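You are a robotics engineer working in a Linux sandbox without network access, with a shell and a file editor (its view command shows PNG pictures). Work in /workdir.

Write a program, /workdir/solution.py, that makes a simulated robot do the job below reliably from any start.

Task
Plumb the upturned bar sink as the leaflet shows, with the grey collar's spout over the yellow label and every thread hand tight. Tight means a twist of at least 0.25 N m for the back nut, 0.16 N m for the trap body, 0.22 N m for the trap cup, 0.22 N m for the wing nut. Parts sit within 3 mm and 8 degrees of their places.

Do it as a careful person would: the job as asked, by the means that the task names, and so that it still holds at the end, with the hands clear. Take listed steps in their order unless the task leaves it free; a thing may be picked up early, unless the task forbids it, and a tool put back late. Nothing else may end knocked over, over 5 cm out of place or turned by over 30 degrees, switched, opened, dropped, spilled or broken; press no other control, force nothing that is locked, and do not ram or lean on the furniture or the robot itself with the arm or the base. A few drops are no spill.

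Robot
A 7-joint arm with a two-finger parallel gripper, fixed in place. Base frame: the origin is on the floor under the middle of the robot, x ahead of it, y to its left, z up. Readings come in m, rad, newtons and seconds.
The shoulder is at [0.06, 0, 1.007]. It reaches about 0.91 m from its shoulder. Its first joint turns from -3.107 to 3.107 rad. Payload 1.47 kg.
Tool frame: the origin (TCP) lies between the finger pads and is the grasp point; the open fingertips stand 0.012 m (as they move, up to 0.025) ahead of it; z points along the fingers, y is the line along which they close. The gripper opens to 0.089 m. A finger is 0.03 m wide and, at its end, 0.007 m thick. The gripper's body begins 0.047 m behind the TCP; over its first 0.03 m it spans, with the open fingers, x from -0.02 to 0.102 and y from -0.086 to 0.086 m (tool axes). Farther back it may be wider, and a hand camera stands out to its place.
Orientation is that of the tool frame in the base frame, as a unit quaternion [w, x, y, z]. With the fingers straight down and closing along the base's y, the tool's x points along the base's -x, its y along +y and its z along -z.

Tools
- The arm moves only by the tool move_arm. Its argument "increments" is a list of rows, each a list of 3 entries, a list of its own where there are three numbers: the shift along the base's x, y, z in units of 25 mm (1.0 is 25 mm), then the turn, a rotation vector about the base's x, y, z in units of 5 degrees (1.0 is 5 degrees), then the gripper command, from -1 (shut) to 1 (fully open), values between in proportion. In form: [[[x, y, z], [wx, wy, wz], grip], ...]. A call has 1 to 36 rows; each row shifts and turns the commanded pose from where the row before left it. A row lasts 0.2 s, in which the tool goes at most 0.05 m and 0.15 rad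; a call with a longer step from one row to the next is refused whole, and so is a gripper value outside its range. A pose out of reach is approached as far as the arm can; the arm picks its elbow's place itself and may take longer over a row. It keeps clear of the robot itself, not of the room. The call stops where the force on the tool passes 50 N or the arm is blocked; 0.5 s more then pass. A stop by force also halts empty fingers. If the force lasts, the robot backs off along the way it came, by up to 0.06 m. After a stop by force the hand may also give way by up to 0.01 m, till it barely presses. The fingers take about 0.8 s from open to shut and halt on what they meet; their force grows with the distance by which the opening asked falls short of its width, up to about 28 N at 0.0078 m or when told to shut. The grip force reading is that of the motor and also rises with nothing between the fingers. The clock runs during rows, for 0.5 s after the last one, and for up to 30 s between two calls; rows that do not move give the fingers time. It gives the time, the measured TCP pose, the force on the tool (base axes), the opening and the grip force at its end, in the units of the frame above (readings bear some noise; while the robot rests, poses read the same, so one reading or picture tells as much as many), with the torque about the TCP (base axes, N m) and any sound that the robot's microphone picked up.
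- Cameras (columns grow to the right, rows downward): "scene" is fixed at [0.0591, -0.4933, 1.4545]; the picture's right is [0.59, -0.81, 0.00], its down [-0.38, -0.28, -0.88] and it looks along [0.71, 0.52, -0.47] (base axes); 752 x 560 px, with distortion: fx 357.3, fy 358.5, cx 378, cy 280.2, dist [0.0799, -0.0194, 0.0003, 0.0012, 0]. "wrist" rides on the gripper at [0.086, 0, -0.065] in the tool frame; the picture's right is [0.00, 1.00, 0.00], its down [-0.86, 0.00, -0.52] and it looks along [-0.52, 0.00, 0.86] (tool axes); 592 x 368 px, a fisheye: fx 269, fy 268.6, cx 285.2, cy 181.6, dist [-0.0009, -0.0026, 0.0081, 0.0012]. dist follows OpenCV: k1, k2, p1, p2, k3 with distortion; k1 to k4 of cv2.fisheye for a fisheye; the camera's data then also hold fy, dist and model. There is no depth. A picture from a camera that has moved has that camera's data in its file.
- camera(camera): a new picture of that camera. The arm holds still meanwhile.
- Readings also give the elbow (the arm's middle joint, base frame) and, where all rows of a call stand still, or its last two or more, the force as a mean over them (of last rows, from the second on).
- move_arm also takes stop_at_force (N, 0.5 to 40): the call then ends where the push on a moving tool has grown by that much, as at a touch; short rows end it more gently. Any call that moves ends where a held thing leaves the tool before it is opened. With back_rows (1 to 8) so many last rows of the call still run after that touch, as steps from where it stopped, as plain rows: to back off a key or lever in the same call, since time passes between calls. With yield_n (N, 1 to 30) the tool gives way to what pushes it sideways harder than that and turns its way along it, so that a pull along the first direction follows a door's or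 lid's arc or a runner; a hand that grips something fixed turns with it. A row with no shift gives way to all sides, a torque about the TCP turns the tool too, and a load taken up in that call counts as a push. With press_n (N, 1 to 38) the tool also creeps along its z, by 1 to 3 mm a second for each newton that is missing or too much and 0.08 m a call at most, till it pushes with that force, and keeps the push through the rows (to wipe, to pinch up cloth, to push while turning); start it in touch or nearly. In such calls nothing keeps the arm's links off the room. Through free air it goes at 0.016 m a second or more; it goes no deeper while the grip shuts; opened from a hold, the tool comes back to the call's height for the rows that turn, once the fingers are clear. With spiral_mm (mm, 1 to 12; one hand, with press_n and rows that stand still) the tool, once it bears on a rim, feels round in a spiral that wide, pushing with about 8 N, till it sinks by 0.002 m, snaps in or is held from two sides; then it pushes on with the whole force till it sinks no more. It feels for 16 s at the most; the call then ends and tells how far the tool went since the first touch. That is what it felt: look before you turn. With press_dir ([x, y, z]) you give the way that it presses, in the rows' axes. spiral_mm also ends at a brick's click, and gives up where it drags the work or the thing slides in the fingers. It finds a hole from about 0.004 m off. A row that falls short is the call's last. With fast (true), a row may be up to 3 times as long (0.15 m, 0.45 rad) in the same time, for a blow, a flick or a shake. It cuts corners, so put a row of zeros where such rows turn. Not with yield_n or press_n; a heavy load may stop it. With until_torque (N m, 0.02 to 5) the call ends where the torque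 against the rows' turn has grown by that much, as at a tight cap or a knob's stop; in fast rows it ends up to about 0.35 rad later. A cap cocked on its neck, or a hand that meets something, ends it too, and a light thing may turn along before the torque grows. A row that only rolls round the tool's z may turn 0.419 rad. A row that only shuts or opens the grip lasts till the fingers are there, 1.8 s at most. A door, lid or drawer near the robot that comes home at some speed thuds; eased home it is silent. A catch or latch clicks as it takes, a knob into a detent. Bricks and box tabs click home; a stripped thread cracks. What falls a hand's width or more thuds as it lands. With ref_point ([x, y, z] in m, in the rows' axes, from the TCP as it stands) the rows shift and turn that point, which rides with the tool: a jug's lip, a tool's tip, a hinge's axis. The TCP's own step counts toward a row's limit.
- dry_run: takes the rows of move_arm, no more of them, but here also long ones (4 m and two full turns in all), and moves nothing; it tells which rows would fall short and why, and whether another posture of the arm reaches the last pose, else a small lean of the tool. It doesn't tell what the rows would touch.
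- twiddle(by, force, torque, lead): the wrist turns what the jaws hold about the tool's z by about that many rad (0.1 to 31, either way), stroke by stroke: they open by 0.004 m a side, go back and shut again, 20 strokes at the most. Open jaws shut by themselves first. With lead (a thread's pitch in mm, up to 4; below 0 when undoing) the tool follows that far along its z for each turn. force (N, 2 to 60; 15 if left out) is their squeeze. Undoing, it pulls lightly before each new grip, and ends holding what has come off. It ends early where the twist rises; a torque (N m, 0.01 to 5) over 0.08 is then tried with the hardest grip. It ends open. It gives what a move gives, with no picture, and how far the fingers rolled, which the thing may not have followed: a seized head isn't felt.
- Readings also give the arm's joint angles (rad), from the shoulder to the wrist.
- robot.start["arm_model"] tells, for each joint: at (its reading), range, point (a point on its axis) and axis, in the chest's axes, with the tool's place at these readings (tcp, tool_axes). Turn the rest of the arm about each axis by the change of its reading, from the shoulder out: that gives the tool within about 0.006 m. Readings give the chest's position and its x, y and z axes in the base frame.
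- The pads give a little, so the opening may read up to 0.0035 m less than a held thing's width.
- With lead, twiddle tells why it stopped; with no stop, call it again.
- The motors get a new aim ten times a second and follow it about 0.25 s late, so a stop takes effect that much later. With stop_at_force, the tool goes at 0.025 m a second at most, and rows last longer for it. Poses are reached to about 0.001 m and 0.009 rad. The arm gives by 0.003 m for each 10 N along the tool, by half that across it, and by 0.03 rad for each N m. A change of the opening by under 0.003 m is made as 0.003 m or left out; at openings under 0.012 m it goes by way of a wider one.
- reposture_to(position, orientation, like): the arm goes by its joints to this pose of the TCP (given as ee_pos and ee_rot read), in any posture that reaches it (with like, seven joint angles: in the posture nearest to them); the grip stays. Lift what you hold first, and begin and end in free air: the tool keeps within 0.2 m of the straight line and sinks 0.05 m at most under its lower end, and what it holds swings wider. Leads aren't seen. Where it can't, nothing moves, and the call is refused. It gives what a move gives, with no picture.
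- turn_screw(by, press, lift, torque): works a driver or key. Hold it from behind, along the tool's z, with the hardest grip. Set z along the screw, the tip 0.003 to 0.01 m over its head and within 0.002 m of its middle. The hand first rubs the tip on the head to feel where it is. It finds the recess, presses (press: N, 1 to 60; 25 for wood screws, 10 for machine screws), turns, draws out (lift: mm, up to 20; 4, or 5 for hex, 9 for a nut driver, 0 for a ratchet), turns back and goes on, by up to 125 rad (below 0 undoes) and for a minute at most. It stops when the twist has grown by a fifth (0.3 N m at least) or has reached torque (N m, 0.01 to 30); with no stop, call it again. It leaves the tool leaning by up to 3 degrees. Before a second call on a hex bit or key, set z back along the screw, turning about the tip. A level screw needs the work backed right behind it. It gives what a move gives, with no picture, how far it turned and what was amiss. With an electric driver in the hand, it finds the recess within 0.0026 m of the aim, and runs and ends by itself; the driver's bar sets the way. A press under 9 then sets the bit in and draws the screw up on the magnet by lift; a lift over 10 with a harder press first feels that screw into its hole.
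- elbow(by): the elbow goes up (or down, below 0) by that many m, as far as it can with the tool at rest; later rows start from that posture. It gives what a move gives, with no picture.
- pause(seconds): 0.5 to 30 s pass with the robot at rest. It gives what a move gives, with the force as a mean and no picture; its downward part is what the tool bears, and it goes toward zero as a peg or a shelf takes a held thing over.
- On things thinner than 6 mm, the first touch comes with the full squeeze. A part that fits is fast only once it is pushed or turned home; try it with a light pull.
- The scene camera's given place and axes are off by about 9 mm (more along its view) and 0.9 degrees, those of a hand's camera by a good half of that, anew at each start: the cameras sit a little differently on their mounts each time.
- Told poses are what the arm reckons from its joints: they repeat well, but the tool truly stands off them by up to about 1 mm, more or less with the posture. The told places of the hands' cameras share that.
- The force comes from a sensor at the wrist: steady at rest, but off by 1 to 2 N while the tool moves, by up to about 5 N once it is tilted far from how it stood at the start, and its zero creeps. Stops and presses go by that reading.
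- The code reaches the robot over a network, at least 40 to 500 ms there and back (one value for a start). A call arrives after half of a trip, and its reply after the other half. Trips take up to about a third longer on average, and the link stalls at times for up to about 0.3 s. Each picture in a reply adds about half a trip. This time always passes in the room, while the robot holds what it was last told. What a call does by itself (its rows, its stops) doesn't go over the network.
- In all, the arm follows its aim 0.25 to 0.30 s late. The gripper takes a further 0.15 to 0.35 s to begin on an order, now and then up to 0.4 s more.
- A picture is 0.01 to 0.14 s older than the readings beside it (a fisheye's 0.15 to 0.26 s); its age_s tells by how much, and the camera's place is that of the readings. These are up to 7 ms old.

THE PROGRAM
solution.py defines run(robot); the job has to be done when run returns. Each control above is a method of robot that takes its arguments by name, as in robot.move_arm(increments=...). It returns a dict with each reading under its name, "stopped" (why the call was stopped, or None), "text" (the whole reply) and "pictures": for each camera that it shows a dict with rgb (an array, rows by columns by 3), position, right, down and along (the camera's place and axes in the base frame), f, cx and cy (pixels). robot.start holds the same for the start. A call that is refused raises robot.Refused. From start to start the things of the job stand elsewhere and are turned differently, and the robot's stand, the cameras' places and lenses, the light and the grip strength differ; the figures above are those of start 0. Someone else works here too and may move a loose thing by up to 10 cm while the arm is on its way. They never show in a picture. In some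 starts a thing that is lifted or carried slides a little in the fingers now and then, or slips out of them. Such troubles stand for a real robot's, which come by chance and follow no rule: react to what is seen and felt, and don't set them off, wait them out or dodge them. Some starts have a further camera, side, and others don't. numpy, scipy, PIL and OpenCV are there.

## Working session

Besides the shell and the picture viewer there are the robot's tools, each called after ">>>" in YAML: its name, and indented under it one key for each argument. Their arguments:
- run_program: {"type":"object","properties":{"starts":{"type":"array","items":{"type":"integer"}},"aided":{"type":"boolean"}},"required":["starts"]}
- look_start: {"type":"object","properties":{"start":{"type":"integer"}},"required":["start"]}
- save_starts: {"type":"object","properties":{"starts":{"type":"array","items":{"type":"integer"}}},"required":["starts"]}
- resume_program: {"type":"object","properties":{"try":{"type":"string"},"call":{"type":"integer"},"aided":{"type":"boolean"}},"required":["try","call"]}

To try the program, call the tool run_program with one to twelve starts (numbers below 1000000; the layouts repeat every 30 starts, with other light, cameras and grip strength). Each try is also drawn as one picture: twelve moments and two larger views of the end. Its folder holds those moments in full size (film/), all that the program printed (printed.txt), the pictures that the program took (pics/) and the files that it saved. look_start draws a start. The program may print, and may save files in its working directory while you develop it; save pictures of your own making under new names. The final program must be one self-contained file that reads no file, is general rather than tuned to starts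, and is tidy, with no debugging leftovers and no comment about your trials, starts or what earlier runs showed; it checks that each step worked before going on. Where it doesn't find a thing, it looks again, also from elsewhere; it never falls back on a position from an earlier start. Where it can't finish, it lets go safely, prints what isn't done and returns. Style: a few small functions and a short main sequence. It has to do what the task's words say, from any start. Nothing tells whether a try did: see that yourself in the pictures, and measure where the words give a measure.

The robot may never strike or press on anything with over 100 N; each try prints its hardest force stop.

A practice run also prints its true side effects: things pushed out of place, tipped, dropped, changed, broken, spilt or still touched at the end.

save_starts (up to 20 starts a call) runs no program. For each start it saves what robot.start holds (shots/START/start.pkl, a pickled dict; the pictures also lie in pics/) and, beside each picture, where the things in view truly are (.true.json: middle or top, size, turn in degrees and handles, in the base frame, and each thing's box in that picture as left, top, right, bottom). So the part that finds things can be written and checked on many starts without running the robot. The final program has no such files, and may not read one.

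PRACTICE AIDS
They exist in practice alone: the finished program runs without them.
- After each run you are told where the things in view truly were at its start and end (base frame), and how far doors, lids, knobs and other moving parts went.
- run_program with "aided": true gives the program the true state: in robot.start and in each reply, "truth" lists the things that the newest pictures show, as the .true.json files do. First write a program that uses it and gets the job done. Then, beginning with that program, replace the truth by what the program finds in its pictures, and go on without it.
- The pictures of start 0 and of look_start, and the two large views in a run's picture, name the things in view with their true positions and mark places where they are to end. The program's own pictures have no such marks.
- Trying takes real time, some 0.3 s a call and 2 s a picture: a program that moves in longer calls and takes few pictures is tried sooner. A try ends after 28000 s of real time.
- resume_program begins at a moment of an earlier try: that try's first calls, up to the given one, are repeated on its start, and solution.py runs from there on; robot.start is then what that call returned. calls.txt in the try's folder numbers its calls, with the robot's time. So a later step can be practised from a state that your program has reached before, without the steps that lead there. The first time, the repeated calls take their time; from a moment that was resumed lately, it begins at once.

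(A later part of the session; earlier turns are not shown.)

```bash
cd /workdir; wc src/*; cat src/1_* src/2_*
```

```text
  337  2045 16059 src/1_model.py
  188  1310 10171 src/2_sight.py
  187  1250 10101 src/3_arm.py
  229  1643 13205 src/4_bench.py
  305  2025 15394 src/5_pick.py
  325  1800 14523 src/6_fit.py
 1571 10073 79453 total
"""Plumb an upturned bar sink as its leaflet shows, by the wrist camera and by touch.

Poses are 4 x 4 matrices in the base frame; lengths are in m, angles in rad.
"""
from dataclasses import dataclass, replace
from functools import partial
from itertools import product

import cv2
import numpy as np
from numpy.linalg import inv, norm
from scipy.optimize import least_squares
from scipy.spatial import ConvexHull
from scipy.spatial.transform import Rotation


class Trouble(Exception):
    """A step did not work."""


# ---------------------------------------------------------------- geometry

def frame(pos, yaw=0.0, pitch=0.0, roll=0.0):
    pose = np.eye(4)
    pose[:3, :3] = Rotation.from_euler("ZYX", [yaw, pitch, roll]).as_matrix()
    pose[:len(pos), 3] = pos
    return pose


def hand(pos, yaw, tilt=0.0, roll=0.0):
    """A tool pose: fingers down, the camera on the side of yaw, leaning back by tilt."""
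    return frame(pos, yaw, -tilt, np.pi + roll)


def leaning(lean, x, z=0.0, spin=0.0):
    """The frame of a thing that has its foot at x and z, is spun about its axis and leans towards x."""
    return frame((x, 0, z), 0, lean) @ frame((), spin)


def nudge(change):
    """The pose made of a shift and a rotation vector."""
    pose = frame(change[:3])
    pose[:3, :3] = Rotation.from_rotvec(change[3:]).as_matrix()
    return pose


def between(start, end):
    """The shift and the rotation vector that lead from one pose to another."""
    return np.r_[(end - start)[:3, 3], Rotation.from_matrix(end[:3, :3] @ start[:3, :3].T).as_rotvec()]


def raised(pose, by):
    return frame((0, 0, by)) @ pose


def carry(pose, points):
    return np.asarray(points) @ pose[:3, :3].T + pose[:3, 3]


def unit(vectors):
    return vectors / (norm(vectors, axis=-1, keepdims=True) + 1e-12)


def wrap(angle):
    return (angle + np.pi) % (2 * np.pi) - np.pi


def heading(pose):
    return np.arctan2(pose[1, 0], pose[0, 0])


def slant_of(pose):
    return np.arcsin(min(norm(pose[2, :2]), 1))


def grid(centre, reach, cell, z=0.0):
    steps = np.arange(-round(reach / cell), round(reach / cell) + 1) * cell
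    x, y = np.meshgrid(steps + centre[0], steps + centre[1])
    return np.dstack([x, y, np.full_like(x, z)])


def outside(boxes, points):
    """Distance in plan from rounded boxes, each (x, y, half length, half width, rounding)."""
    gaps = []
    for x, y, half_x, half_y, rounding in boxes:
        beyond = abs(points[..., :2] - (x, y)) - (half_x, half_y)
        gaps.append(norm(np.maximum(beyond, 0), axis=-1) + np.minimum(beyond.max(-1), 0) - rounding)
    return np.min(gaps, axis=0)


def disc(radius, x=0.0):
    return [(x, 0, 0, 0, radius)]


# An outline has one row for each point of an edge: the point, its tangent, the side that it is seen from
# and, where the point lies on the axis of a rod, the rod's radius.

UP, DOWN, OUT, IN = (0, 1), (0, -1), (1, 0), (-1, 0)


def circle(radius, z, side=UP):
    """A level circle that is seen from one side."""
    angles = np.linspace(0, 2 * np.pi, 60, endpoint=False)
    out = np.c_[np.cos(angles), np.sin(angles), 0 * angles]
    return np.hstack([radius * out + (0, 0, z), np.cross((0, 0, 1), out), side[0] * out + (0, 0, side[1]), 0 * out[:, :1]])


def line(start, end, z, count):
    start, end = np.r_[start, z], np.r_[end, z]
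    return np.hstack([np.linspace(start, end, count), np.tile([*unit(end - start), 0, 0, 1, 0], (count, 1))])


def rod(start, end, radius, count):
    axis = unit(np.subtract(end, start))
    return np.array([[*point, *(side * axis), 0, 0, 0, radius] for point in np.linspace(start, end, count) for side in (1, -1)])


def rectangle(x0, x1, half, z, corner, count):
    return np.vstack([line((x0 + corner, y), (x1 - corner, y), z, count) for y in (-half, half)]
                     + [line((x, corner - half), (x, half - corner), z, count) for x in (x0, x1)])


def ring(radius, bore, height):
    """The edges of a flat ring, as its rounded corners show them."""
    return np.vstack([circle(radius, height), circle(bore, height - 0.0004), circle(radius, 0.0003, OUT), circle(bore, 0.0005, IN)])


def flanks(radius, foot, top):
    return rod((0, 0, foot + 0.002), (0, 0, top - 0.002), radius, round((top - foot) / 0.003))


def pipe_end(radius, bore, z, side):
    return np.vstack([circle(radius, z, OUT), circle(radius, z, side), circle(bore, z, side)])


def stub(radius, end, count):
    """A pipe that sticks out of a round part."""
    return np.vstack([rod((0, 0, 0.034), (0, 0, end - 0.002), radius, count), circle(radius, end, OUT)])


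def placed(outline, pose):
    rot = pose[:3, :3].T
    return np.hstack([carry(pose, outline[:, :3]), outline[:, 3:6] @ rot, outline[:, 6:9] @ rot, outline[:, 9:]])


# ---------------------------------------------------------------- the things of the job

TABLE = 0.74
FLANGE = 0.744
RAILS = 0.756
BOWL_TOP = 0.84

# Brightness, red over blue and green over both, as logarithms against the table's colour: middle and spread.
COLOURS = {
    "table": ((0, 0, 0), (9, 0.12, 9)),
    "blue": ((0, -0.7, 0), (9, 0.3, 9)),
    "red": ((0, 1.15, -0.27), (9, 0.5, 0.14)),
    "brass": ((0, 1.35, 0.34), (9, 0.85, 0.24)),
    "yellow": ((0.2, 1.35, 0.44), (0.5, 0.5, 0.16)),
    "wood": ((0, 0.78, 0.06), (9, 0.25, 0.06)),
    "white": ((0.4, 0.3, 0), (0.7, 0.13, 0.08)),
    "steel": ((0.2, 0.27, 0), (9, 0.13, 0.08)),
    "grey": ((-0.2, 0.19, 0), (0.7, 0.09, 0.08)),
    "black": ((-0.9, 0.35, 0), (0.45, 0.3, 0.1)),
}
PALE = ("white", "steel", "grey")       # these do not stand out against the sink


@dataclass(eq=False)
class Shape:
    """How a thing looks and what room it takes, in its own frame."""
    name: str
    colour: str
    boxes: list                 # its plan
    height: float
    levels: tuple = (0,)        # heights at which the plan is looked for
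    bore: float = 0.0
    period: float = 0.0         # the turn after which it looks the same, 0 if round
    outline: np.ndarray = None
    origin: float = 0.0         # height of its frame over what it lies on

    @property
    def radius(self):
        return max(np.hypot(abs(x) + half_x, abs(y) + half_y) + rounding for x, y, half_x, half_y, rounding in self.boxes)

    def yaws(self, step):
        return np.arange(0, self.period, step) if self.period else [0]


@dataclass(eq=False)
class Part(Shape):
    """A shape that is picked up."""
    width: float = 0.0          # between the fingers
    tips: float = 0.0           # height of the fingertips in its frame
    grip_x: float = 0.0
    sides: tuple = (0,)         # 0: it is taken across its width; 1 or -1: by its wall on that side
    along: bool = False         # the fingers have to lie along its x
    spare_grips: tuple = ()     # for a tight spot, each as grip_x, the hand's turn against its x, and width
    becomes: Shape = None       # if it is not upright: what it is once the hand has tipped it
    laid: np.ndarray = None     # the frame of that in this one
    tilt: float = 0.0           # of the hand that takes it for that
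    crown: np.ndarray = None    # its round top edges, if it hides the mouth that it goes on

    @property
    def soft(self):
        return 0 not in self.sides


@dataclass
class Step:
    """Where a part goes. Heights are those of the part's foot."""
    part: Part
    post: float                 # place of the stud or the tail along the sink's x
    mouth: np.ndarray           # outline of what it goes over or into
    rim: float                  # height of that mouth
    rests: float                # where it stops when lowered
    seat: float                 # where it ends
    yaw: float = None           # its turn against the sink, if that matters
    turn: float = 0.0           # length of its thread
    twist: float = 0.0          # torque to tighten it to
    push: float = None          # opening of the fingers that push it home


def rubber(name, colour, bore, height):
    return Part(name, colour, disc(0.029), height, (height,), bore, outline=ring(0.029, bore, height - 0.0007),
                width=0.058, tips=0.001, sides=(1, -1))


LABEL_EDGE = rectangle(-0.069, -0.047, 0.02, 0.1002, 0.002, 10)
FLANGE_EDGE = rectangle(-0.1147, 0.1847, 0.1147, 0.0027, 0.03, 30)
TAIL_EDGE = circle(0.01775, 0.156)
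NECK_EDGE = np.vstack([circle(0.0227, 0.074), circle(0.0168, 0.074)])
BODY_EDGE = np.vstack([NECK_EDGE, circle(0.0285, 0.058, OUT), rod((0, -0.036, 0.0425), (0, -0.058, 0.0425), 0.0155, 12)])
TUBE_EDGE = np.vstack([circle(0.0159, 0.075), circle(0.01275, 0.075)])
CUP_EDGE = circle(0.0283, 0.052)

SINK = Shape("sink", "steel", [(0.035, 0, 0.135, 0.1, 0.015)], 0.004, (0.003,), period=2 * np.pi,
             outline=np.vstack([TAIL_EDGE, LABEL_EDGE, FLANGE_EDGE]))
LABEL = Shape("label", "yellow", [(-0.058, 0, 0.011, 0.02, 0)], 0.1, (0.1,))
BOWL = Shape("bowl", "steel", [(0, 0, 0.047, 0.047, 0.05)], 0.1)
REST = Shape("seal rest", "wood", [(0, 0, 0.075, 0.075, 0)], 0.004, (0.008,), period=np.pi / 2)
REST_RAILS = [(0, y, 0.07, 0.003, 0) for y in (-0.05, -0.026, 0.026, 0.05)]
LEAFLET = Shape("leaflet", "white", [(0, 0, 0.21, 0.011, 0)], 0.03, (0.01,), period=np.pi)

WASHER = Part("blue washer", "blue", disc(0.021), 0.004, (0.004,), 0.0045, outline=ring(0.0208, 0.0045, 0.0034),
              width=0.042, tips=-0.002)
DISC = Part("clamp disc", "steel", disc(0.022), 0.009, (0.001, 0.009), outline=ring(0.0216, 0.0053, 0.0089),
            width=0.044, tips=0.002)
WING_NUT = Part("wing nut", "brass", disc(0.009) + [(0, 0, 0.02, 0.002, 0)], 0.02, (0.005, 0.015), period=np.pi,
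                outline=np.vstack([ring(0.0085, 0.0049, 0.011)] + [line((0.013 * x, y), (0.019 * x, y), 0.018, 6)
                                                                   for x in (-1, 1) for y in (-0.002, 0.002)]),
                width=0.018, tips=0.004, along=True)
GASKETS = [rubber(f"{which} black gasket", "black", 0.022, 0.005) for which in ("lower", "upper")]
COLLAR = Part("overflow collar", "grey", disc(0.028) + [(0.04, 0, 0.016, 0.0085, 0)], 0.018, (0.002, 0.016), 0.022,
              period=2 * np.pi, width=0.056, tips=0.004, sides=(0, 1, -1),
              outline=np.vstack([ring(0.028, 0.0218, 0.017), placed(stub(0.0085, 0.056, 15), leaning(np.pi / 2, 0, 0.009))]))
NUT = Part("back nut", "white", disc(0.028), 0.012, (0.001, 0.012), 0.0215, outline=ring(0.028, 0.0218, 0.0109),
           width=0.056, tips=0.0025)
BODY = Part("trap body", "white", disc(0.028) + [(0, -0.04, 0.015, 0.0205, 0)], 0.074, (0.03, 0.055),
            period=2 * np.pi, outline=BODY_EDGE, width=0.0453, tips=0.061, crown=NECK_EDGE)
SEAL = rubber("red seal", "red", 0.0235, 0.004)
TUBE = Part("dip tube", "grey", disc(0.016), 0.075, (0.002, 0.04, 0.075),
            outline=np.vstack([TUBE_EDGE, circle(0.0159, 0, OUT)]), width=0.0318, tips=0.055, crown=TUBE_EDGE)
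CUP = Part("trap cup", "white", disc(0.029), 0.057, (0.002, 0.052), width=0.057, tips=0.035,
           outline=np.vstack([CUP_EDGE, circle(0.0283, 0, OUT)]), crown=CUP_EDGE)


def fallen(part, edges, lie, boxes, height, **rest):
    """A part as it lies when it is not upright; unless laid says otherwise, the hand tips it the whole way back."""
    usual = dict(period=2 * np.pi, along=True, width=part.width, becomes=part, laid=lie)
    return Part(part.name, part.colour, boxes, height, outline=placed(edges, lie), **usual | rest)


def lying_body(spin, origin=0.028):
    """The body on its side, with its spout spun by so much from straight down."""
    spout = [(0.0135, 0.045 * np.sign(spin), 0.015, 0.0155, 0)] * bool(spin)
    return fallen(BODY, WHOLE_BODY, leaning(np.pi / 2, -0.029, 0, np.pi / 2 + spin),
                  [(0, 0, 0.029, 0.028, 0), (0.037, 0, 0.008, 0.0225, 0)] + spout, 0.029,
                  origin=origin, tips=-0.011, grip_x=0.047, spare_grips=((-0.022, 0, 0.057), (0.008, np.pi / 2, 0.074)))


def lying_wing_nut(lean, x, z):
    """The wing nut on its side, with its foot at x and z."""
    return fallen(WING_NUT, WHOLE_WING_NUT, leaning(lean, x, z, np.pi / 2), [(-0.0045, 0, 0.007, 0.009, 0), (0.003, 0, 0.006, 0.02, 0)],
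                  0.022, levels=(0.009,), width=0.04, tips=0.002, spare_grips=((-0.001, np.pi / 2, 0.021),), tilt=-0.35,
                  laid=leaning(1.57, x, z, np.pi / 2))


WHOLE_BODY = np.vstack([pipe_end(0.0227, 0.0168, 0.074, UP), flanks(0.0227, 0.06, 0.074), circle(0.0283, 0.058, OUT),
                        flanks(0.028, 0, 0.058), pipe_end(0.028, 0.022, 0, DOWN),
                        placed(stub(0.0155, 0.0605, 25), frame((0, 0, 0.0425), 0, 0, np.pi / 2))])
WHOLE_CUP = np.vstack([circle(0.025, 0.057, OUT), flanks(0.0285, 0, 0.051), pipe_end(0.0285, 0.023, 0, DOWN)])
WHOLE_TUBE = np.vstack([pipe_end(0.0159, 0.01275, 0.075, UP), flanks(0.0159, 0, 0.075), pipe_end(0.0159, 0.01275, 0, DOWN)])
WHOLE_WING_NUT = np.vstack([pipe_end(0.0085, 0.0049, 0, DOWN), circle(0.0085, 0.011, OUT)]
                           + [placed(rectangle(*span, 0.008, 0.001, 0.001, 15), frame((0, 0, 0.0116), 0, 0, -np.pi / 2))
                              for span in ((-0.0196, -0.0077), (0.0077, 0.0196))])

LYING_BODY, STILTED_BODY = lying_body(-1.36), lying_body(0, 0.0605)
PROPPED_BODY = fallen(BODY, WHOLE_BODY, leaning(0.68, -0.028, 0.018, np.pi / 2), [(0, 0, 0.036, 0.022, 0.006)], 0.073,
                      levels=(0.033, 0.053), width=0.057, tips=0.042)
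UPTURNED_BODY = fallen(BODY, WHOLE_BODY, leaning(2.72, -0.01, 0.077, np.pi / 2), disc(0.029), 0.08, levels=(0.045, 0.075),
                       width=0.057, tips=0.051, becomes=STILTED_BODY, laid=leaning(1.15, 0.002, 0.0505))
HEADSTANDING_BODY = fallen(BODY, WHOLE_BODY, leaning(np.pi, 0, 0.074), disc(0.029), 0.074, levels=(0.045, 0.074), width=0.057,
                           tips=0.053, spare_grips=((0, np.pi / 2, 0.057),), becomes=LYING_BODY, laid=leaning(1.3, 0, 0.045))
LYING_CUP = fallen(CUP, WHOLE_CUP, leaning(np.pi / 2, -0.026), [(0, 0, 0.026, 0.0285, 0), (0.028, 0, 0.003, 0.025, 0)], 0.029,
                   origin=0.0285, tips=-0.011, grip_x=0.024, spare_grips=((-0.02, 0, 0.057), (0.0025, np.pi / 2, 0.057)),
                   laid=leaning(1.38, -0.026))
UPTURNED_CUP = fallen(CUP, WHOLE_CUP, leaning(np.pi, 0, 0.057), disc(0.029), 0.057, levels=(0.057,), bore=0.02, period=0,
                      along=False, tips=0.031, becomes=LYING_CUP, laid=leaning(1.3, 0, 0.03))
LYING_TUBE = fallen(TUBE, WHOLE_TUBE, leaning(np.pi / 2, -0.0375), [(0, 0, 0.0375, 0.016, 0)], 0.016, period=np.pi,
                    origin=0.016, tips=-0.009, grip_x=0.033, spare_grips=((0, 0, 0.0318), (0, np.pi / 2, 0.075)))

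# The ways in which a part may lie about, the usual one first.
FORMS = {part: [part] for part in (WASHER, SEAL, *GASKETS, DISC, NUT, COLLAR)} | {
    CUP: [CUP, LYING_CUP, UPTURNED_CUP],
    BODY: [LYING_BODY, BODY, lying_body(1.36), PROPPED_BODY, UPTURNED_BODY, HEADSTANDING_BODY, STILTED_BODY],
    WING_NUT: [WING_NUT, lying_wing_nut(2.23, -0.0075, 0.014), lying_wing_nut(1.57, -0.0095, 0.0095)],
    TUBE: [TUBE, LYING_TUBE]}

STUD = 0.145
ON_TAIL = dict(post=0, mouth=TAIL_EDGE, rim=0.896)
ON_STUD = dict(post=STUD, mouth=FLANGE_EDGE, rim=0.774)
ON_NECK = dict(post=0, mouth=placed(NECK_EDGE, frame((0, 0, 0.142))), rim=0.956)
STEPS = [
    Step(WASHER, **ON_STUD, rests=0.747, seat=0.744, push=0.022),
    Step(DISC, **ON_STUD, rests=0.748, seat=0.748, push=0.022),
    Step(WING_NUT, **ON_STUD, rests=0.7645, seat=0.757, turn=40.0, twist=0.32),
    Step(GASKETS[0], **ON_TAIL, rests=0.896, seat=0.840, push=0.048),
    Step(COLLAR, **ON_TAIL, rests=0.845, seat=0.845, yaw=np.pi),
    Step(GASKETS[1], **ON_TAIL, rests=0.896, seat=0.863, push=0.048),
    Step(NUT, **ON_TAIL, rests=0.875, seat=0.868, turn=18.5, twist=0.36),
    Step(BODY, **ON_TAIL, rests=0.889, seat=0.882, yaw=3.22, turn=18.5, twist=0.26),
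    Step(SEAL, **ON_NECK, rests=0.956, seat=0.940, push=0.051),
    Step(TUBE, **ON_NECK, rests=0.9065, seat=0.9065, push=0.02),
    Step(CUP, 0, placed(TUBE_EDGE, frame((0, 0, 0.1665))), 0.9815, rests=0.9535, seat=0.944, turn=18.5, twist=0.32),
]


# ---------------------------------------------------------------- sight

PLAN, SPACE, SLANT, YAW, MOUNT = [0, 1], [0, 1, 2], [3, 4], [5], [6, 7, 8, 9, 10, 11]      # what a fit may change


class View:
    """A wrist picture that can be read at any point of the room."""

    def __init__(self, picture, mount):
        self.picture, self.mount = picture, mount
        self.told = frame(picture["position"])
        self.told[:3, :3] = Rotation.from_matrix(np.transpose([picture[k] for k in ("right", "down", "along")])).as_matrix()
        self.rgb = cv2.GaussianBlur(np.asarray(picture["rgb"], np.float32), (0, 0), 0.6)
        red, green, blue = np.log(self.rgb + 4).transpose(2, 0, 1)
        self.tones = np.dstack([(red + green + blue) / 3, red - blue, green - (red + blue) / 2])
        self.tones[self.fingers()] = np.nan

    @property
    def pose(self):
        return self.told @ nudge(self.mount)

    def fingers(self):
        """The broad dark patches that reach from the picture's lower edge up to the fingertips."""
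        grey = self.rgb.mean(2)
        dark = cv2.morphologyEx(np.uint8(grey < 0.45 * np.median(grey)), cv2.MORPH_OPEN, np.ones((9, 9), np.uint8))
        dark[:int(self.picture["cy"]) + 20] = 0
        patches = cv2.connectedComponents(dark)[1]
        return cv2.dilate(np.uint8(np.isin(patches, patches[-12:]) & (patches > 0)), np.ones((5, 5), np.uint8)) > 0

    def sample(self, image, points):
        seen, lens = carry(inv(self.pose), points), self.picture
        radius = np.hypot(seen[..., 0], seen[..., 1]) + 1e-9
        angle = np.arctan2(radius, seen[..., 2])
        scale = angle * np.polyval([*lens["dist"][::-1], 1.0], angle ** 2) / radius
        columns = np.float32(lens["f"] * scale * seen[..., 0] + lens["cx"])
        rows = np.float32(lens["fy"] * scale * seen[..., 1] + lens["cy"])
        return cv2.remap(image, columns, rows, cv2.INTER_LINEAR, borderValue=(np.nan,) * 3)

    def facing(self, outline):
        """Which points of an outline are turned to the lens and not hidden behind one of its rods."""
        rays, rods = self.rays(outline)[0], outline[outline[:, 9] > 0][::2]
        middles = rods[:, :3] - self.pose[:3, 3]
        depth = np.sum(middles * rods[:, 3:6], axis=1) / (rays @ rods[:, 3:6].T + 1e-12)
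        hidden = (abs(depth - 0.49) < 0.49) & (norm(depth[..., None] * rays[:, None] - middles, axis=-1) < 0.9 * rods[:, 9])
        return ((np.sum(outline[:, 6:9] * unit(rays), axis=1) < -0.1) | (outline[:, 9] > 0)) & ~hidden.any(1)

    def rays(self, outline):
        """The ray from the lens to each point of an outline, and the direction across the edge there."""
        rays = outline[:, :3] - self.pose[:3, 3]
        across = unit(np.cross(outline[:, 3:6], rays))
        return rays + across * outline[:, 9:], across

    def contrast(self, outline, shifts, pixels=0.8):
        """How much the colour changes within some pixels across each point of an outline, for each of some shifts."""
        rays, across = self.rays(outline)
        points = self.pose[:3, 3] + rays[:, None] + shifts
        step = pixels * (across * norm(rays, axis=1, keepdims=True) / self.picture["f"])[:, None]
        return np.nan_to_num(norm(self.sample(self.rgb, points + step) - self.sample(self.rgb, points - step), axis=-1))

    def edges(self, outline, reach):
        """The sharpest edge near each point: the plane through it and the lens, and whether there is one."""
        rays, across = self.rays(outline)
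        shifts = across[:, None] * np.linspace(-reach, reach, 41)[:, None]
        contrast = self.contrast(outline, shifts)
        best = contrast.argmax(1)
        planes = unit(np.cross(outline[:, 3:6], rays + shifts[np.arange(len(best)), best])) @ self.pose[:3, :3]
        return planes, (best > 0) & (best < 40) & (contrast.max(1) > 8) & self.facing(outline)


def refine(views, outline, pose, free, reaches):
    """Pull an outline onto the edges in some views. Free are entries of the pose's change (0 to 5) and of the
    camera's mount (6 to 11). Gives the pose and the share of the outline that lies on an edge."""
    mount = views[0].mount
    for reach in reaches:
        found = [view.edges(placed(outline, pose), reach) for view in views]

        def misses(values):
            change = np.zeros(12)
            change[free] = values
            points = carry(pose @ nudge(change[:6]), outline[:, :3])
            pixels = []
            for view, (planes, ok) in zip(views, found):
                seen = carry(inv(view.pose @ nudge(change[6:])), points)
                pixels.append((view.picture["f"] * (np.sum(planes * seen, 1) + outline[:, 9]) / norm(seen, axis=1))[ok])
            return np.concatenate([*pixels, 30 * values])

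        best = least_squares(misses, np.zeros(len(free)), loss="cauchy", f_scale=max(0.4, 200 * reach), x_scale=0.001)
        change = np.zeros(12)
        change[free] = best.x
        pose = pose @ nudge(change[:6])
        mount += change[6:]
    in_sight = sum(np.sum(view.facing(placed(outline, pose))) for view in views)
    return pose, np.sum(abs(best.fun[:-len(free)]) < 0.8) / max(in_sight, 1)


def sweep(view, outline, pose, reach, turns, cell=0.001, pixels=0.8):
    """Of the poses within reach and turned by one of some turns, the one that lays an outline on the most contrast."""
    shifts = grid((0, 0), reach, cell).reshape(-1, 3)
    best = (-1, pose)
    for turn in turns:
        turned = pose @ frame((), turn)
        seen = placed(outline, turned)
        facing = view.facing(seen)
        if facing.any():
            support = np.sqrt(np.minimum(view.contrast(seen[facing], shifts, pixels), 60)).mean(0)
            best = max(best, (support.max(), frame(shifts[support.argmax()]) @ turned), key=lambda option: option[0])
    return best[1]


def trace(view, outline, pose, reach, turns=(0,)):
    """Find an outline within reach of where it should be, and turned by about one of some turns."""
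    return refine([view], outline, sweep(view, outline, pose, reach, turns), PLAN + YAW * (len(turns) > 1), (0.0013, 0.001, 0.001))


def table_tone(views):
    """The colour of the table: the bluest large surface in front of the robot."""
    points = grid((0.6, 0.15), 0.3, 0.005, TABLE)
    tones = np.vstack([view.sample(view.tones, points).reshape(-1, 3) for view in views])
    tones = tones[np.isfinite(tones[:, 0])]
    return np.median(tones[tones[:, 1] < np.percentile(tones[:, 1], 40)], axis=0)


def likeness(views, white_point, colour, points):
    """How much points look like a colour, 0 to 1, with most trust in the views from straight above."""
    middle, spread = COLOURS[colour]
    total, weights = 0.0, 0.02
    for view in views:
        like = np.exp(-np.sum(((view.sample(view.tones, points) - white_point - middle) / spread) ** 2, axis=-1) ** 2)
        weight = np.isfinite(like) * unit(view.pose[:3, 3] - points)[..., 2] ** 4
        total, weights = total + weight * np.nan_to_num(like), weights + weight
    return total / weights


def novelty(before, after, points):
    """How much points have changed between two sets of views from the same poses, exposure aside, 0 to 1."""
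    total, weights = np.zeros(points.shape[:-1]), 0.2
    for old, new in zip(before, after):
        exposure = np.nanmedian(new.tones - old.tones, axis=(0, 1))
        change = norm(new.sample(new.tones, points) - old.sample(old.tones, points) - exposure, axis=-1)
        total, weights = total + np.nan_to_num(1 - np.exp(-(change / 0.22) ** 2)), weights + np.isfinite(change)
    return total / weights


def matches(cue, shape, points, yaws, surround=1.0):
    """For each yaw and each point of a grid: how much of a cue lies within the shape, less a share of what lies round it."""
    cell = points[0, 1, 0] - points[0, 0, 0]
    band = max(0.007, 3 * cell)
    seen = np.mean([cue(points + (0, 0, z)) for z in shape.levels], axis=0)
    near = grid((0, 0), shape.radius + band, cell)
    scores = []
    for yaw in yaws:
        gap = outside(shape.boxes, carry(frame((), -yaw), near))
        if shape.bore:
            gap = np.maximum(gap, shape.bore - norm(near, axis=-1))
        face = np.clip(0.5 - gap / cell, 0, 1)
        rim = np.clip(0.5 - (gap - band) / cell, 0, 1) - face
        scores.append(cv2.filter2D(seen, -1, face / face.sum() - surround * rim / rim.sum(), borderType=cv2.BORDER_CONSTANT))
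    return np.array(scores)


def best_match(scores, points, yaws):
    yaw, *cell = np.unravel_index(scores.argmax(), scores.shape)
    return scores.max(), frame(points[tuple(cell)], yaws[yaw])


def trace_askew(view, form, pose):
    """Find the outline of a flat part that leans on something, whichever way, and does not reach into the table."""
    starts = [pose @ frame((), way) @ leaning(0.4, 0, 0, -way) for way in np.arange(0, 6.2, np.pi / 4)]
    fits = [refine([view], form.outline, sweep(view, form.outline, start, 0.014, [0], 0.002, 2.5), SPACE + SLANT,
                   (0.004, 0.003, 0.002, 0.0013, 0.001)) for start in starts]
    fits = [fit for fit in fits if fit[0][2, 3] - form.width / 2 * np.sin(slant_of(fit[0])) > TABLE - 0.005]
    return max(fits, key=lambda fit: fit[1], default=(pose, 0))


def recognise(view, match, form, place, ground):
    """Fit a form near a place, by its match with a cue and then by its edges. Gives how well each fits, and the pose."""
    points, yaws = grid(place, 0.04 + form.radius, 0.002, ground + form.origin), form.yaws(0.1)
    near = norm(points[..., :2] - place, axis=-1) < 0.025
    score, pose = best_match(match(points, yaws) * near, points, yaws)
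    if form.height > 0.025 or form.becomes or ground in (FLANGE, BOWL_TOP):
        pose = sweep(view, form.outline, pose, 0.024 if form.colour in PALE else 0.006, yaws, 0.002, 2.5)
    level, share = trace(view, form.outline, pose, 0.007, np.arange(-0.15, 0.16, 0.03) if form.period else [0])
    if share < 0.55 and form.height < 0.02 and not form.becomes:
        askew, fit = trace_askew(view, form, raised(pose, 0.008 * (ground < RAILS)))
        if fit > share + 0.15:
            return score, fit, askew
    return score, share, level
```

```bash
cd /workdir; cat src/3_* src/4_*
```

```text
# ---------------------------------------------------------------- the arm

WRIST_LIMIT = 2.9       # of the last joint, either way
SQUEEZE = 0.011         # the fingers are told to shut by this much less than a part's width
CAMERA = (0.086, 0, -0.065)
CROSSING = 0.56         # the wrist keeps within this radius while the arm swings round


def tip(width):
    """How far the fingertips stand ahead of the TCP at an opening."""
    return np.sqrt(0.055 ** 2 - (width / 2 - 0.009) ** 2) - 0.0297


def hand_balls(width, tool):
    """Balls that cover the fingers, the gripper and the camera at a tool pose, each as its middle and radius."""
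    finger = [(x, width / 2 + y, z, radius) for x in (-0.011, 0, 0.011) for y, z, radius in (
        (0.004, tip(width) - 0.004, 0.004), (0.006, tip(width) - 0.018, 0.007), (0.013, -0.02, 0.012), (0.029, -0.04, 0.013))]
    body = [(0, 0.035, -0.075, 0.03), (0, 0, -0.13, 0.045), (0.045, 0, -0.1, 0.025), (0.086, 0, -0.085, 0.027)]
    balls = np.vstack([np.array(finger + body) * (1, side, 1, 1) for side in (1, -1)])
    return np.c_[carry(tool, balls[:, :3]), balls[:, 3]]


class Arm:
    """The robot, with the pose that it was last told (aim) and the one that it reads (pose)."""

    def __init__(self, robot):
        self.robot, start = robot, robot.start
        model, chest = start["arm_model"], frame(start["chest position"])
        chest[:3, :3] = np.transpose(start["chest axes"])
        self.zero, self.limits = np.array(model["at"]), np.array(model["range"]).T
        self.pivots, self.axes = carry(chest, model["point"]), unit(np.array(model["axis"]) @ chest[:3, :3].T)
        self.tool = frame(carry(chest, model["tcp"]))
        self.tool[:3, :3] = chest[:3, :3] @ np.transpose(model["tool_axes"])
        self.width = start["opening"]
        self.read(start)
        self.aim = self.pose

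    def read(self, reply):
        w, x, y, z = reply["ee_rot"]
        self.pose = frame(reply["ee_pos"])
        self.pose[:3, :3] = Rotation.from_quat([x, y, z, w]).as_matrix()
        self.joints, self.opening = np.array(reply["joint angles"]), reply["opening"]
        self.twist, self.stopped = reply["torque"][2], reply["stopped"]
        self.holds = reply["grip_force"] > 0.7 and self.opening > 0.002

    def chain(self, joints):
        """The tool's pose, and each joint's pivot and axis."""
        pose, pivots, axes = np.eye(4), [], []
        turns = Rotation.from_rotvec(self.axes * (joints - self.zero)[:, None]).as_matrix()
        for turn, pivot, axis in zip(turns, self.pivots, self.axes):
            pivots.append(carry(pose, pivot))
            axes.append(pose[:3, :3] @ axis)
            pose = pose @ np.vstack([np.c_[turn, pivot - turn @ pivot], (0, 0, 0, 1)])
        return pose @ self.tool, np.array(pivots), np.array(axes)

    def bearing(self, pos):
        return np.arctan2(*(pos[:2] - self.pivots[0, :2])[::-1])

    def outwards(self, pose, by):
        return frame(by * unit(pose[:2, 3] - self.pivots[0, :2])) @ pose

    def posture(self, goal, joints=None):
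        """Joint angles for a pose, near to some others or else with the elbow up, or None."""
        if joints is None:
            bearing = self.bearing(goal[:3, 3])
            side = np.sign(np.sin(np.arctan2(goal[1, 2], goal[0, 2]) - bearing))
            joints = np.array([bearing, 0.3, 0, 1.5, 0, 1, wrap(bearing - heading(goal))] if goal[2, 2] < -0.3 else
                              [bearing - 0.5 * side, 0.6, 0, 2.1, 1.6 * side, 1.6, -2.8 * side])
        for _ in range(40):
            pose, pivots, axes = self.chain(joints)
            error = between(pose, goal) * (1, 1, 1, 0.3, 0.3, 0.3)
            if norm(error) < 0.0005:
                return joints
            rates = np.r_[np.cross(axes, pose[:3, 3] - pivots).T, 0.3 * axes.T] * (1, 1, 0, 1, 1, 1, 1)
            change = rates.T @ np.linalg.solve(rates @ rates.T + 1e-4 * np.eye(6), error)
            joints = np.clip(joints + change * min(1, 0.4 / abs(change).max()), *self.limits)
        return None

    def reaches(self, goal):
        """Whether a pose can be held with something to spare in the arm's length and in the wrist."""
        postures = (self.posture(self.outwards(goal, by)) for by in (0.008, 0))
        return all(joints is not None and abs(joints[6]) < WRIST_LIMIT + 0.05 and joints[5] > 0.15 for joints in postures)

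    def balls(self, goal, width, joints=None):
        """Balls that cover the hand and the forearm at a pose, with the arm in about some posture."""
        pose, pivots, axes = self.chain(self.posture(goal) if joints is None else joints)
        pivots += (goal - pose)[:3, 3]
        spans = (pivots[3:5], pivots[5] + np.outer((-0.05, 0.05), axes[5]), carry(goal, [(0, 0, -0.15), (0, 0, -0.27)]))
        links = np.vstack([np.linspace(*span, 6) for span in spans])
        return np.vstack([hand_balls(width, goal), np.c_[links, np.full(len(links), 0.045)]])

    def send(self, shift, turn, count, still=0, **options):
        """Shift and turn the aim in some equal rows, then stand still for some. Tells whether the call was stopped."""
        grip = float(np.clip(self.width / 0.0444 - 1, -1, 1))
        row = [(np.divide(shift, count) / 0.025).tolist(), (np.degrees(turn) / count / 5).tolist(), grip]
        self.read(self.robot.move_arm(increments=[row] * count + [[[0, 0, 0], [0, 0, 0], grip]] * still, **options))
        if self.stopped or "press_n" in options:
            self.aim = self.pose
        else:
            self.aim = frame(self.aim[:3, 3]) @ nudge(np.r_[shift, turn]) @ frame(-self.aim[:3, 3]) @ self.aim
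        return bool(self.stopped)

    def go(self, goal, width=None, step=0.04, still=0, **options):
        """Move straight to a pose. Tells whether the call was stopped."""
        self.width = self.width if width is None else width
        shift, turn = np.split(between(self.aim, goal), 2)
        count = int(np.clip(np.ceil(max(norm(shift) / step, norm(turn) / 0.13)), 1, 36 - still))
        return self.send(shift, turn, count, still, **options)

    def move(self, goal, width=None, **options):
        """Move straight through free air, downwards ready to stop at a touch, and once more if the hand ends a little off."""
        if goal[2, 3] < self.aim[2, 3] - 0.002:
            options.setdefault("stop_at_force", 8)
        for _ in range(2):
            stopped = self.go(goal, width, **options)
            miss = norm((goal - self.pose)[:3, 3])
            if miss < 0.0016 and not stopped:
                return
            self.aim = self.pose
            if stopped or miss > 0.012:
                raise Trouble(f"the hand did not get through ({self.stopped})")

    def feel(self, goal, force=4.0, step=0.003):
        """Move slowly until the pose or a touch. Tells whether it touched."""
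        return self.go(goal, step=step, stop_at_force=force)

    def grip(self, width):
        self.go(self.aim, width, still=2)

    def clamp(self, width, curved=False):
        """Shut the fingers on a thing. Tells whether something of that width is between them; a curved wall is
        thinner between the corners of leaning fingers."""
        self.grip(max(width - SQUEEZE, 0))
        return self.holds and self.opening < width + 0.005 and (curved or self.opening > width - 0.005)

    def roll(self, angle, rate=0.4, lead=0.0, **options):
        """Turn the upright hand clockwise as seen from above, by rate in each row, sinking by lead for each rad."""
        self.send((0, 0, -lead * angle), (0, 0, -angle), int(np.clip(np.ceil(abs(angle) / rate), 1, 36)), **options)

    def settle(self, goal, point):
        """Creep until a point that rides with the tool stands where it does at the goal."""
        for _ in range(4):
            error = carry(goal, point) - carry(self.pose, point)
            if norm(error[:2]) < 0.0004:
                break
            self.send(0.6 * error, (0, 0, 0), 1, still=1)
        self.aim = goal

    def way_up(self, pose, height):
        """Poses that lead from a pose up to a height, drawing in as far as the arm's length asks."""
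        way = [pose]
        while way[-1][2, 3] < height - 0.001:
            near_limit = self.posture(self.outwards(way[-1], 0.1)) is None
            above = raised(way[-1], min(height - way[-1][2, 3], 0.07 if near_limit else 1))
            way.append(next((p for p in (self.outwards(above, -by) for by in np.arange(0, 0.12, 0.01))
                             if self.posture(self.outwards(p, 0.008)) is not None), above))
        wrist = norm(carry(way[-1], (0, 0, -0.2))[:2] - self.pivots[0, :2])
        return way[1:] + [self.outwards(way[-1], CROSSING - wrist)] * int(wrist > CROSSING + 0.005)

    def swing(self, goal, joints, splits=2):
        """Go to a pose by the joints, in two halves if the robot finds no way at once."""
        x, y, z, w = Rotation.from_matrix(goal[:3, :3]).as_quat()
        try:
            self.read(self.robot.reposture_to(position=goal[:3, 3].tolist(), orientation=[w, x, y, z], like=joints.tolist()))
        except self.robot.Refused:
            if not splits:
                raise Trouble("the arm finds no way there") from None
            middle = (self.joints + joints) / 2
            half_way = self.chain(middle)[0]
            self.swing(raised(half_way, (goal - half_way)[2, 3]), middle, splits - 1)
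            self.swing(goal, joints, splits - 1)
        self.aim = self.pose if self.stopped else goal
        if self.stopped:
            raise Trouble(f"a move was stopped ({self.stopped})")

    def travel(self, goal, height, width=None):
        """Rise to a height, swing over and come down to a pose, ready to stop at a touch."""
        for pose in self.way_up(self.aim, height):
            self.move(pose)
        first, *rest = [goal, *self.way_up(goal, height)][::-1]
        joints = self.posture(first)
        if joints is None:
            raise Trouble("a pose is out of reach")
        self.swing(first, joints)
        for pose in rest or [goal]:
            self.move(pose, width, stop_at_force=8)

# ---------------------------------------------------------------- what lies where

SURVEY_HEIGHT = 1.04
SURVEY = [(0.45, 0, -0.45), (0.45, 0, 0.25), (0.45, 0, 0.9),            # radius, tilt, bearing
          (0.62, 0.54, 0.95), (0.62, 0.54, 0.48), (0.62, 0.54, 0), (0.62, 0.54, -0.5)]
CALIBRATION = [(0, -0.05, 0, 1.0), (-2, 0, 0.06, 1.0), (-2, 0, 0, 0.95),  # turn, ahead, aside, height
               (0, 0, 0, 0.95), (2, 0, 0, 0.95), (2, 0, -0.06, 1.0)]
AREA = (0.6, 0.1), 0.69
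RAMP = 1.5          # rise over run of a carried part's way


class Bench:
    """The things on the table, as the wrist camera last showed them."""

    def __init__(self, arm):
        self.arm, self.mount = arm, np.zeros(6)
        self.poses, self.loose = {}, list(FORMS)
        self.in_vain, self.missed = [], []      # places without the part of this step; places and yaws of failed grips
        self.before, self.after = [], []        # views of the sink from before that part was taken and since it was lost
        self.stack = [(BOWL.boxes, BOWL_TOP), (disc(0.021), ON_TAIL["rim"]), (disc(0.004, STUD), ON_STUD["rim"])]
        self.top, self.turned = ON_TAIL["rim"], 0.0
        self.views = self.white_point = self.bare = self.held = None

    def cruise(self, hang=0.025):
        """A height of the TCP at which something that hangs from it passes over everything."""
        return self.top + hang + 0.05

    def post(self, step, z):
        return carry(self.poses[SINK], (step.post, 0, z - TABLE))

    def form(self, part):
        """The form in which a part lies there, or None."""
        return next((form for form in FORMS[part] if form in self.poses), None)

    def look(self):
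        return View(self.arm.robot.camera(camera="wrist")["pictures"]["wrist"], self.mount)

    def look_round(self, offset=0.0):
        self.views = []
        for radius, tilt, bearing in SURVEY:
            pos = carry(frame(self.arm.pivots[0, :2], bearing + offset), (radius, 0, max(SURVEY_HEIGHT, self.cruise())))
            self.arm.travel(hand(pos, bearing + offset, tilt), pos[2])
            self.views.append(self.look())
        self.white_point, points = table_tone(self.views), grid(*AREA, 0.01, TABLE)
        bare = cv2.erode(likeness(self.views, self.white_point, "table", points), np.ones((11, 11), np.uint8)) > 0.5
        self.bare = points[bare]

    def look_at_sink(self):
        """Views of the sink from three sides."""
        arm, place, views = self.arm, self.poses[SINK][:3, 3], []
        arm.travel(arm.way_up(hand(place + (0, 0, 0.2), arm.bearing(place) - 2.1), SURVEY_HEIGHT + 0.02)[-1], self.cruise())
        for turn in (-2.1, -2.1, 0):
            views.append(self.look())
            arm.roll(turn)
        return views

    def calibrate(self):
        """Learn how the camera sits on its mount from pictures of the sink."""
        sink, views = self.poses[SINK], []
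        for turn, ahead, aside, z in CALIBRATION:
            yaw = self.arm.bearing(sink[:3, 3]) + turn
            self.arm.travel(hand(carry(frame(sink[:2, 3], yaw), (ahead, -aside, z)), yaw), z)
            views.append(self.look())
        marks = np.vstack([TAIL_EDGE, LABEL_EDGE])
        seen = np.concatenate([trace(view, marks, sink, 0.03)[0][:2, 3] for view in views])
        terms = np.vstack([np.c_[np.eye(2), -view.pose[:2, :2]] for view in views])
        sink[:2, 3], self.mount[:2] = np.split(np.linalg.lstsq(terms, seen, rcond=None)[0], 2)
        sink, share = refine(views, marks, sink, PLAN + YAW + MOUNT, (0.006, 0.004, 0.002))
        if share < 0.65:
            self.mount[:] = 0
            raise Trouble("the sink's edges do not fit the pictures")
        self.poses[SINK] = refine(views, SINK.outline, sink, PLAN + YAW + MOUNT, (0.004, 0.002, 0.0012))[0]
        note("calibrated", SINK, self.poses[SINK], share=share)

    def matcher(self, views, shape, on_sink):
        """How a shape is told from its ground: by its colour or, if it is pale and on the sink, by the change it made."""
        if on_sink and shape.colour in PALE:
            return partial(matches, partial(novelty, self.before, self.after), replace(shape, bore=0), surround=0.3)
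        return partial(matches, partial(likeness, views, self.white_point, shape.colour), shape)

    def search(self, shape, weight, ground=TABLE, area=AREA, cell=0.003, also=None):
        """The best place for a shape in the last look round: its score and pose."""
        points, yaws = grid(*area, cell, ground + shape.origin), shape.yaws(0.05 if cell > 0.004 else 0.1)
        scores = sum(self.matcher(self.views, s, ground in (FLANGE, BOWL_TOP))(points, yaws) for s in (shape, also) if s)
        return best_match(scores * weight(points), points, yaws)

    def gap(self, shape, points):
        return outside(shape.boxes, carry(inv(self.poses[shape]), points))

    def find_sink(self):
        score, pose = self.search(SINK, lambda p: 1, cell=0.006, also=LABEL)
        if score < 0.3:
            raise Trouble("the sink is not in sight")
        self.poses[SINK] = refine(self.views, SINK.outline, pose, PLAN + YAW, (0.008, 0.004, 0.002))[0]

    def find_furniture(self):
        """The leaflet, turned so that it leans away along its y, and the seal rest."""
        leaflet = self.search(LEAFLET, lambda p: (self.gap(SINK, p) > 0.01) & (p[..., 0] > 0.6), cell=0.006)[1]
        self.poses[LEAFLET] = leaflet @ frame((), np.pi * (leaflet[0, 1] < 0))
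        earlier, self.poses[REST] = self.poses.get(REST), self.search(REST, lambda p: 1)[1]
        if earlier is not None:
            self.turn_rest(heading(earlier))

    def turn_rest(self, rails):
        rest = self.poses[REST]
        self.poses[REST] = rest @ frame((), np.round((rails - heading(rest)) / (np.pi / 2)) * np.pi / 2)

    def grounds(self, form, lost):
        """Where a form may lie, each as a height, an area and a weight for the places in it."""
        def off(boxes, points):
            return outside(boxes, carry(inv(self.poses[SINK]), points))

        yield TABLE, AREA, lambda p: (self.gap(REST, p) > 0) & (self.gap(SINK, p) > 0.008 * (not lost))
        if lost or form.height < 0.006:
            yield RAILS, (self.poses[REST][:2, 3], 0.18), lambda p: self.gap(REST, p) < 0
        if lost:
            area, stud = (self.poses[SINK][:2, 3], 0.3), disc(0.015, STUD)
            marks = disc(0.03) + LABEL.boxes * (form.colour == "brass")
            yield FLANGE, area, lambda p: 0.8 * (self.gap(SINK, p) < 0.005) * (off(BOWL.boxes, p) > 0.005) * (off(stud, p) > 0)
            yield BOWL_TOP, area, lambda p: 0.8 * (off(BOWL.boxes, p) < -0.015) * (off(marks, p) > 0.005)

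    def inland(self, points):
        """How far places lie from the edge of the table."""
        sides = ConvexHull(self.bare[:, :2]).equations
        return 0.05 - (points[..., :2] @ sides[:, :2].T + sides[:, 2]).max(-1)

    def free(self, points):
        """Whether places lie over the table, within reach, before the leaflet and away from the parts found so far."""
        behind = carry(inv(self.poses[LEAFLET]), points)
        hidden = (abs(behind[..., 0]) < 0.22) & (behind[..., 1] > 0)
        taken = np.any([self.gap(shape, points) < 0.008 for shape in self.poses if shape not in (SINK, REST)], axis=0)
        return (self.inland(points) > -0.008) & ~hidden & ~taken & (norm(points[..., :2] - self.arm.pivots[0, :2], axis=-1) < 0.9)

    def find(self, forms, trust, lost=False):
        """Note the likeliest form and place of a part, if there is one."""
        options = [(*self.search(form, lambda p: self.free(p) * trust(p) * weight(p), ground, area), form)
                   for form in forms for ground, area, weight in self.grounds(form, lost)]
        score, pose, form = max(options, key=lambda option: option[0])
        note("survey", form, pose, score=score, form=forms.index(form))
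        if score > 0.15 * trust(pose[:3, 3]):
            self.poses[form] = pose

    def find_parts(self, lost):
        """Find the loose parts but a lost one. Those that had a place come first and are rather looked for there."""
        known = {part: (form, self.poses.pop(form)[:3, 3]) for part in self.loose if (form := self.form(part))}
        for part in sorted(self.loose, key=lambda part: part not in known):
            form, place = known.get(part, (FORMS[part][0], 0))
            if part is not lost:
                self.find([form], lambda p: 1 + 0.7 * (norm((p - place)[..., :2], axis=-1) < 0.012))

    def find_lost(self, part):
        """Look for a part in every form and also on top of things, but less where it has been looked for in vain."""
        self.poses.pop(self.form(part), None)
        self.find(FORMS[part], lambda p: 0.6 ** sum(norm((p - place)[..., :2], axis=-1) < 0.03 for place in self.in_vain), True)
        return self.form(part)

    def survey(self, offset, lost):
        self.look_round(offset)
        self.find_sink()
        if not self.mount.any():
            self.calibrate()
        first = REST not in self.poses
        self.find_furniture()
        self.find_parts(lost)
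        self.after = self.look_at_sink() if lost and self.before else []
        if first and all(part in self.poses for part in GASKETS):
            between = self.poses[GASKETS[0]] - self.poses[GASKETS[1]]
            self.turn_rest(np.arctan2(between[1, 3], between[0, 3]))

    def locate(self, part):
        """Look closely at a part under the hand: in which form and where does it lie?"""
        view, thought = self.look(), self.form(part)
        pose = self.poses.pop(thought)
        gap = self.gap(SINK, pose[:3, 3])
        on_sink, ground = self.after and gap < 0.015, max(pose[2, 3] - thought.origin, FLANGE if gap < 0 else TABLE)
        options = [(*recognise(view, self.matcher([view], form, on_sink), form, pose[:2, 3], ground), form) for form in FORMS[part]]
        score, share, pose, form = max(options, key=lambda o: o[0] * o[1] ** 3 * (1.2 if o[3] is thought else 1))
        note("locate", form, pose, score=score, share=share, slant=np.degrees(slant_of(pose)), form=FORMS[part].index(form), all=[o[:2] for o in options])
        if share < 0.35 or score * share < 0.06:
            raise Trouble("it is not where it was seen")
        self.poses[form] = pose

    def track_sink(self, view, mouth):
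        """Follow the sink's small shifts by the mouth that the next part goes on."""
        sink = trace(view, mouth, self.poses[SINK], 0.008)[0]
        sink = refine([view], np.vstack([mouth, LABEL_EDGE]), sink, PLAN + YAW, (0.003, 0.002))[0]
        sink, share = refine([view], mouth, sink, PLAN + YAW, (0.001, 0.001))
        note("track", SINK, sink, share=share)
        if share < 0.25:
            raise Trouble("the sink is not where it was seen")
        self.poses[SINK] = sink

    def obstacles(self, but):
        """Upright prisms, each as a pose, a plan and the height of its top."""
        prisms = [(self.poses[SINK], boxes, top) for boxes, top in self.stack if SINK not in but]
        prisms += [(self.poses[REST], REST_RAILS, RAILS)] * (REST not in but)
        prisms += [(self.poses[LEAFLET], [(0, 0.016 * k, 0.21, 0.012, 0)], TABLE + 0.023 * (k + 1)) for k in range(12)
                   if LEAFLET not in but]
        return prisms + [(pose, shape.boxes, pose[2, 3] + shape.height) for shape, pose in self.poses.items() if shape not in but]

    def clearance(self, balls, but=(), ground=TABLE):
        """The least gap between some balls and the things that stand higher than a ground; the table counts for all
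        but the fingers."""
        over_table = (balls[:, 2] - balls[:, 3] - TABLE)[balls[:, 3] > 0.02]
        gaps = [prism_gap(balls, pose, boxes, top) for pose, boxes, top in self.obstacles(but) if top > ground + 0.002]
        return min(over_table.min(initial=1), *gaps)

    def headroom(self, balls):
        """How far some balls have to rise to pass over the things near them, with a ramp before each."""
        tops = [TABLE]
        for pose, boxes, top in self.obstacles([LEAFLET]):
            side = outside(boxes, carry(inv(pose), balls[:, :3])) - balls[:, 3]
            tops.append(top - RAMP * np.maximum(side - 0.035, 0))
        return max(np.max(top - balls[:, 2] + balls[:, 3]) for top in tops) + 0.022

    def open_places(self):
        """Bare places on the table that the upright hand reaches; first those that are near, roomy and off the edge."""
        radius = norm(self.bare[:, :2] - self.arm.pivots[0, :2], axis=-1)
        points = self.bare[(radius > 0.36) & (radius < 0.68) & (np.round(100 * self.bare[:, :2]) % 3 == 0).all(1)]
        room = np.min([outside(boxes, carry(inv(pose), points)) for pose, boxes, _ in self.obstacles(())], axis=0)
        worth = np.minimum(room, 0.1) + 0.4 * np.minimum(self.inland(points), 0.2) - 0.2 * norm(points - self.arm.pose[:3, 3], axis=1)
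        return [points[i] for i in np.argsort(-worth) if room[i] > 0.055]


def prism_gap(balls, pose, boxes, top):
    side, above = outside(boxes, carry(inv(pose), balls[:, :3])), balls[:, 2] - top
    return np.min(np.where((side > 0) & (above > 0), np.hypot(side, above), np.maximum(side, above)) - balls[:, 3])
```

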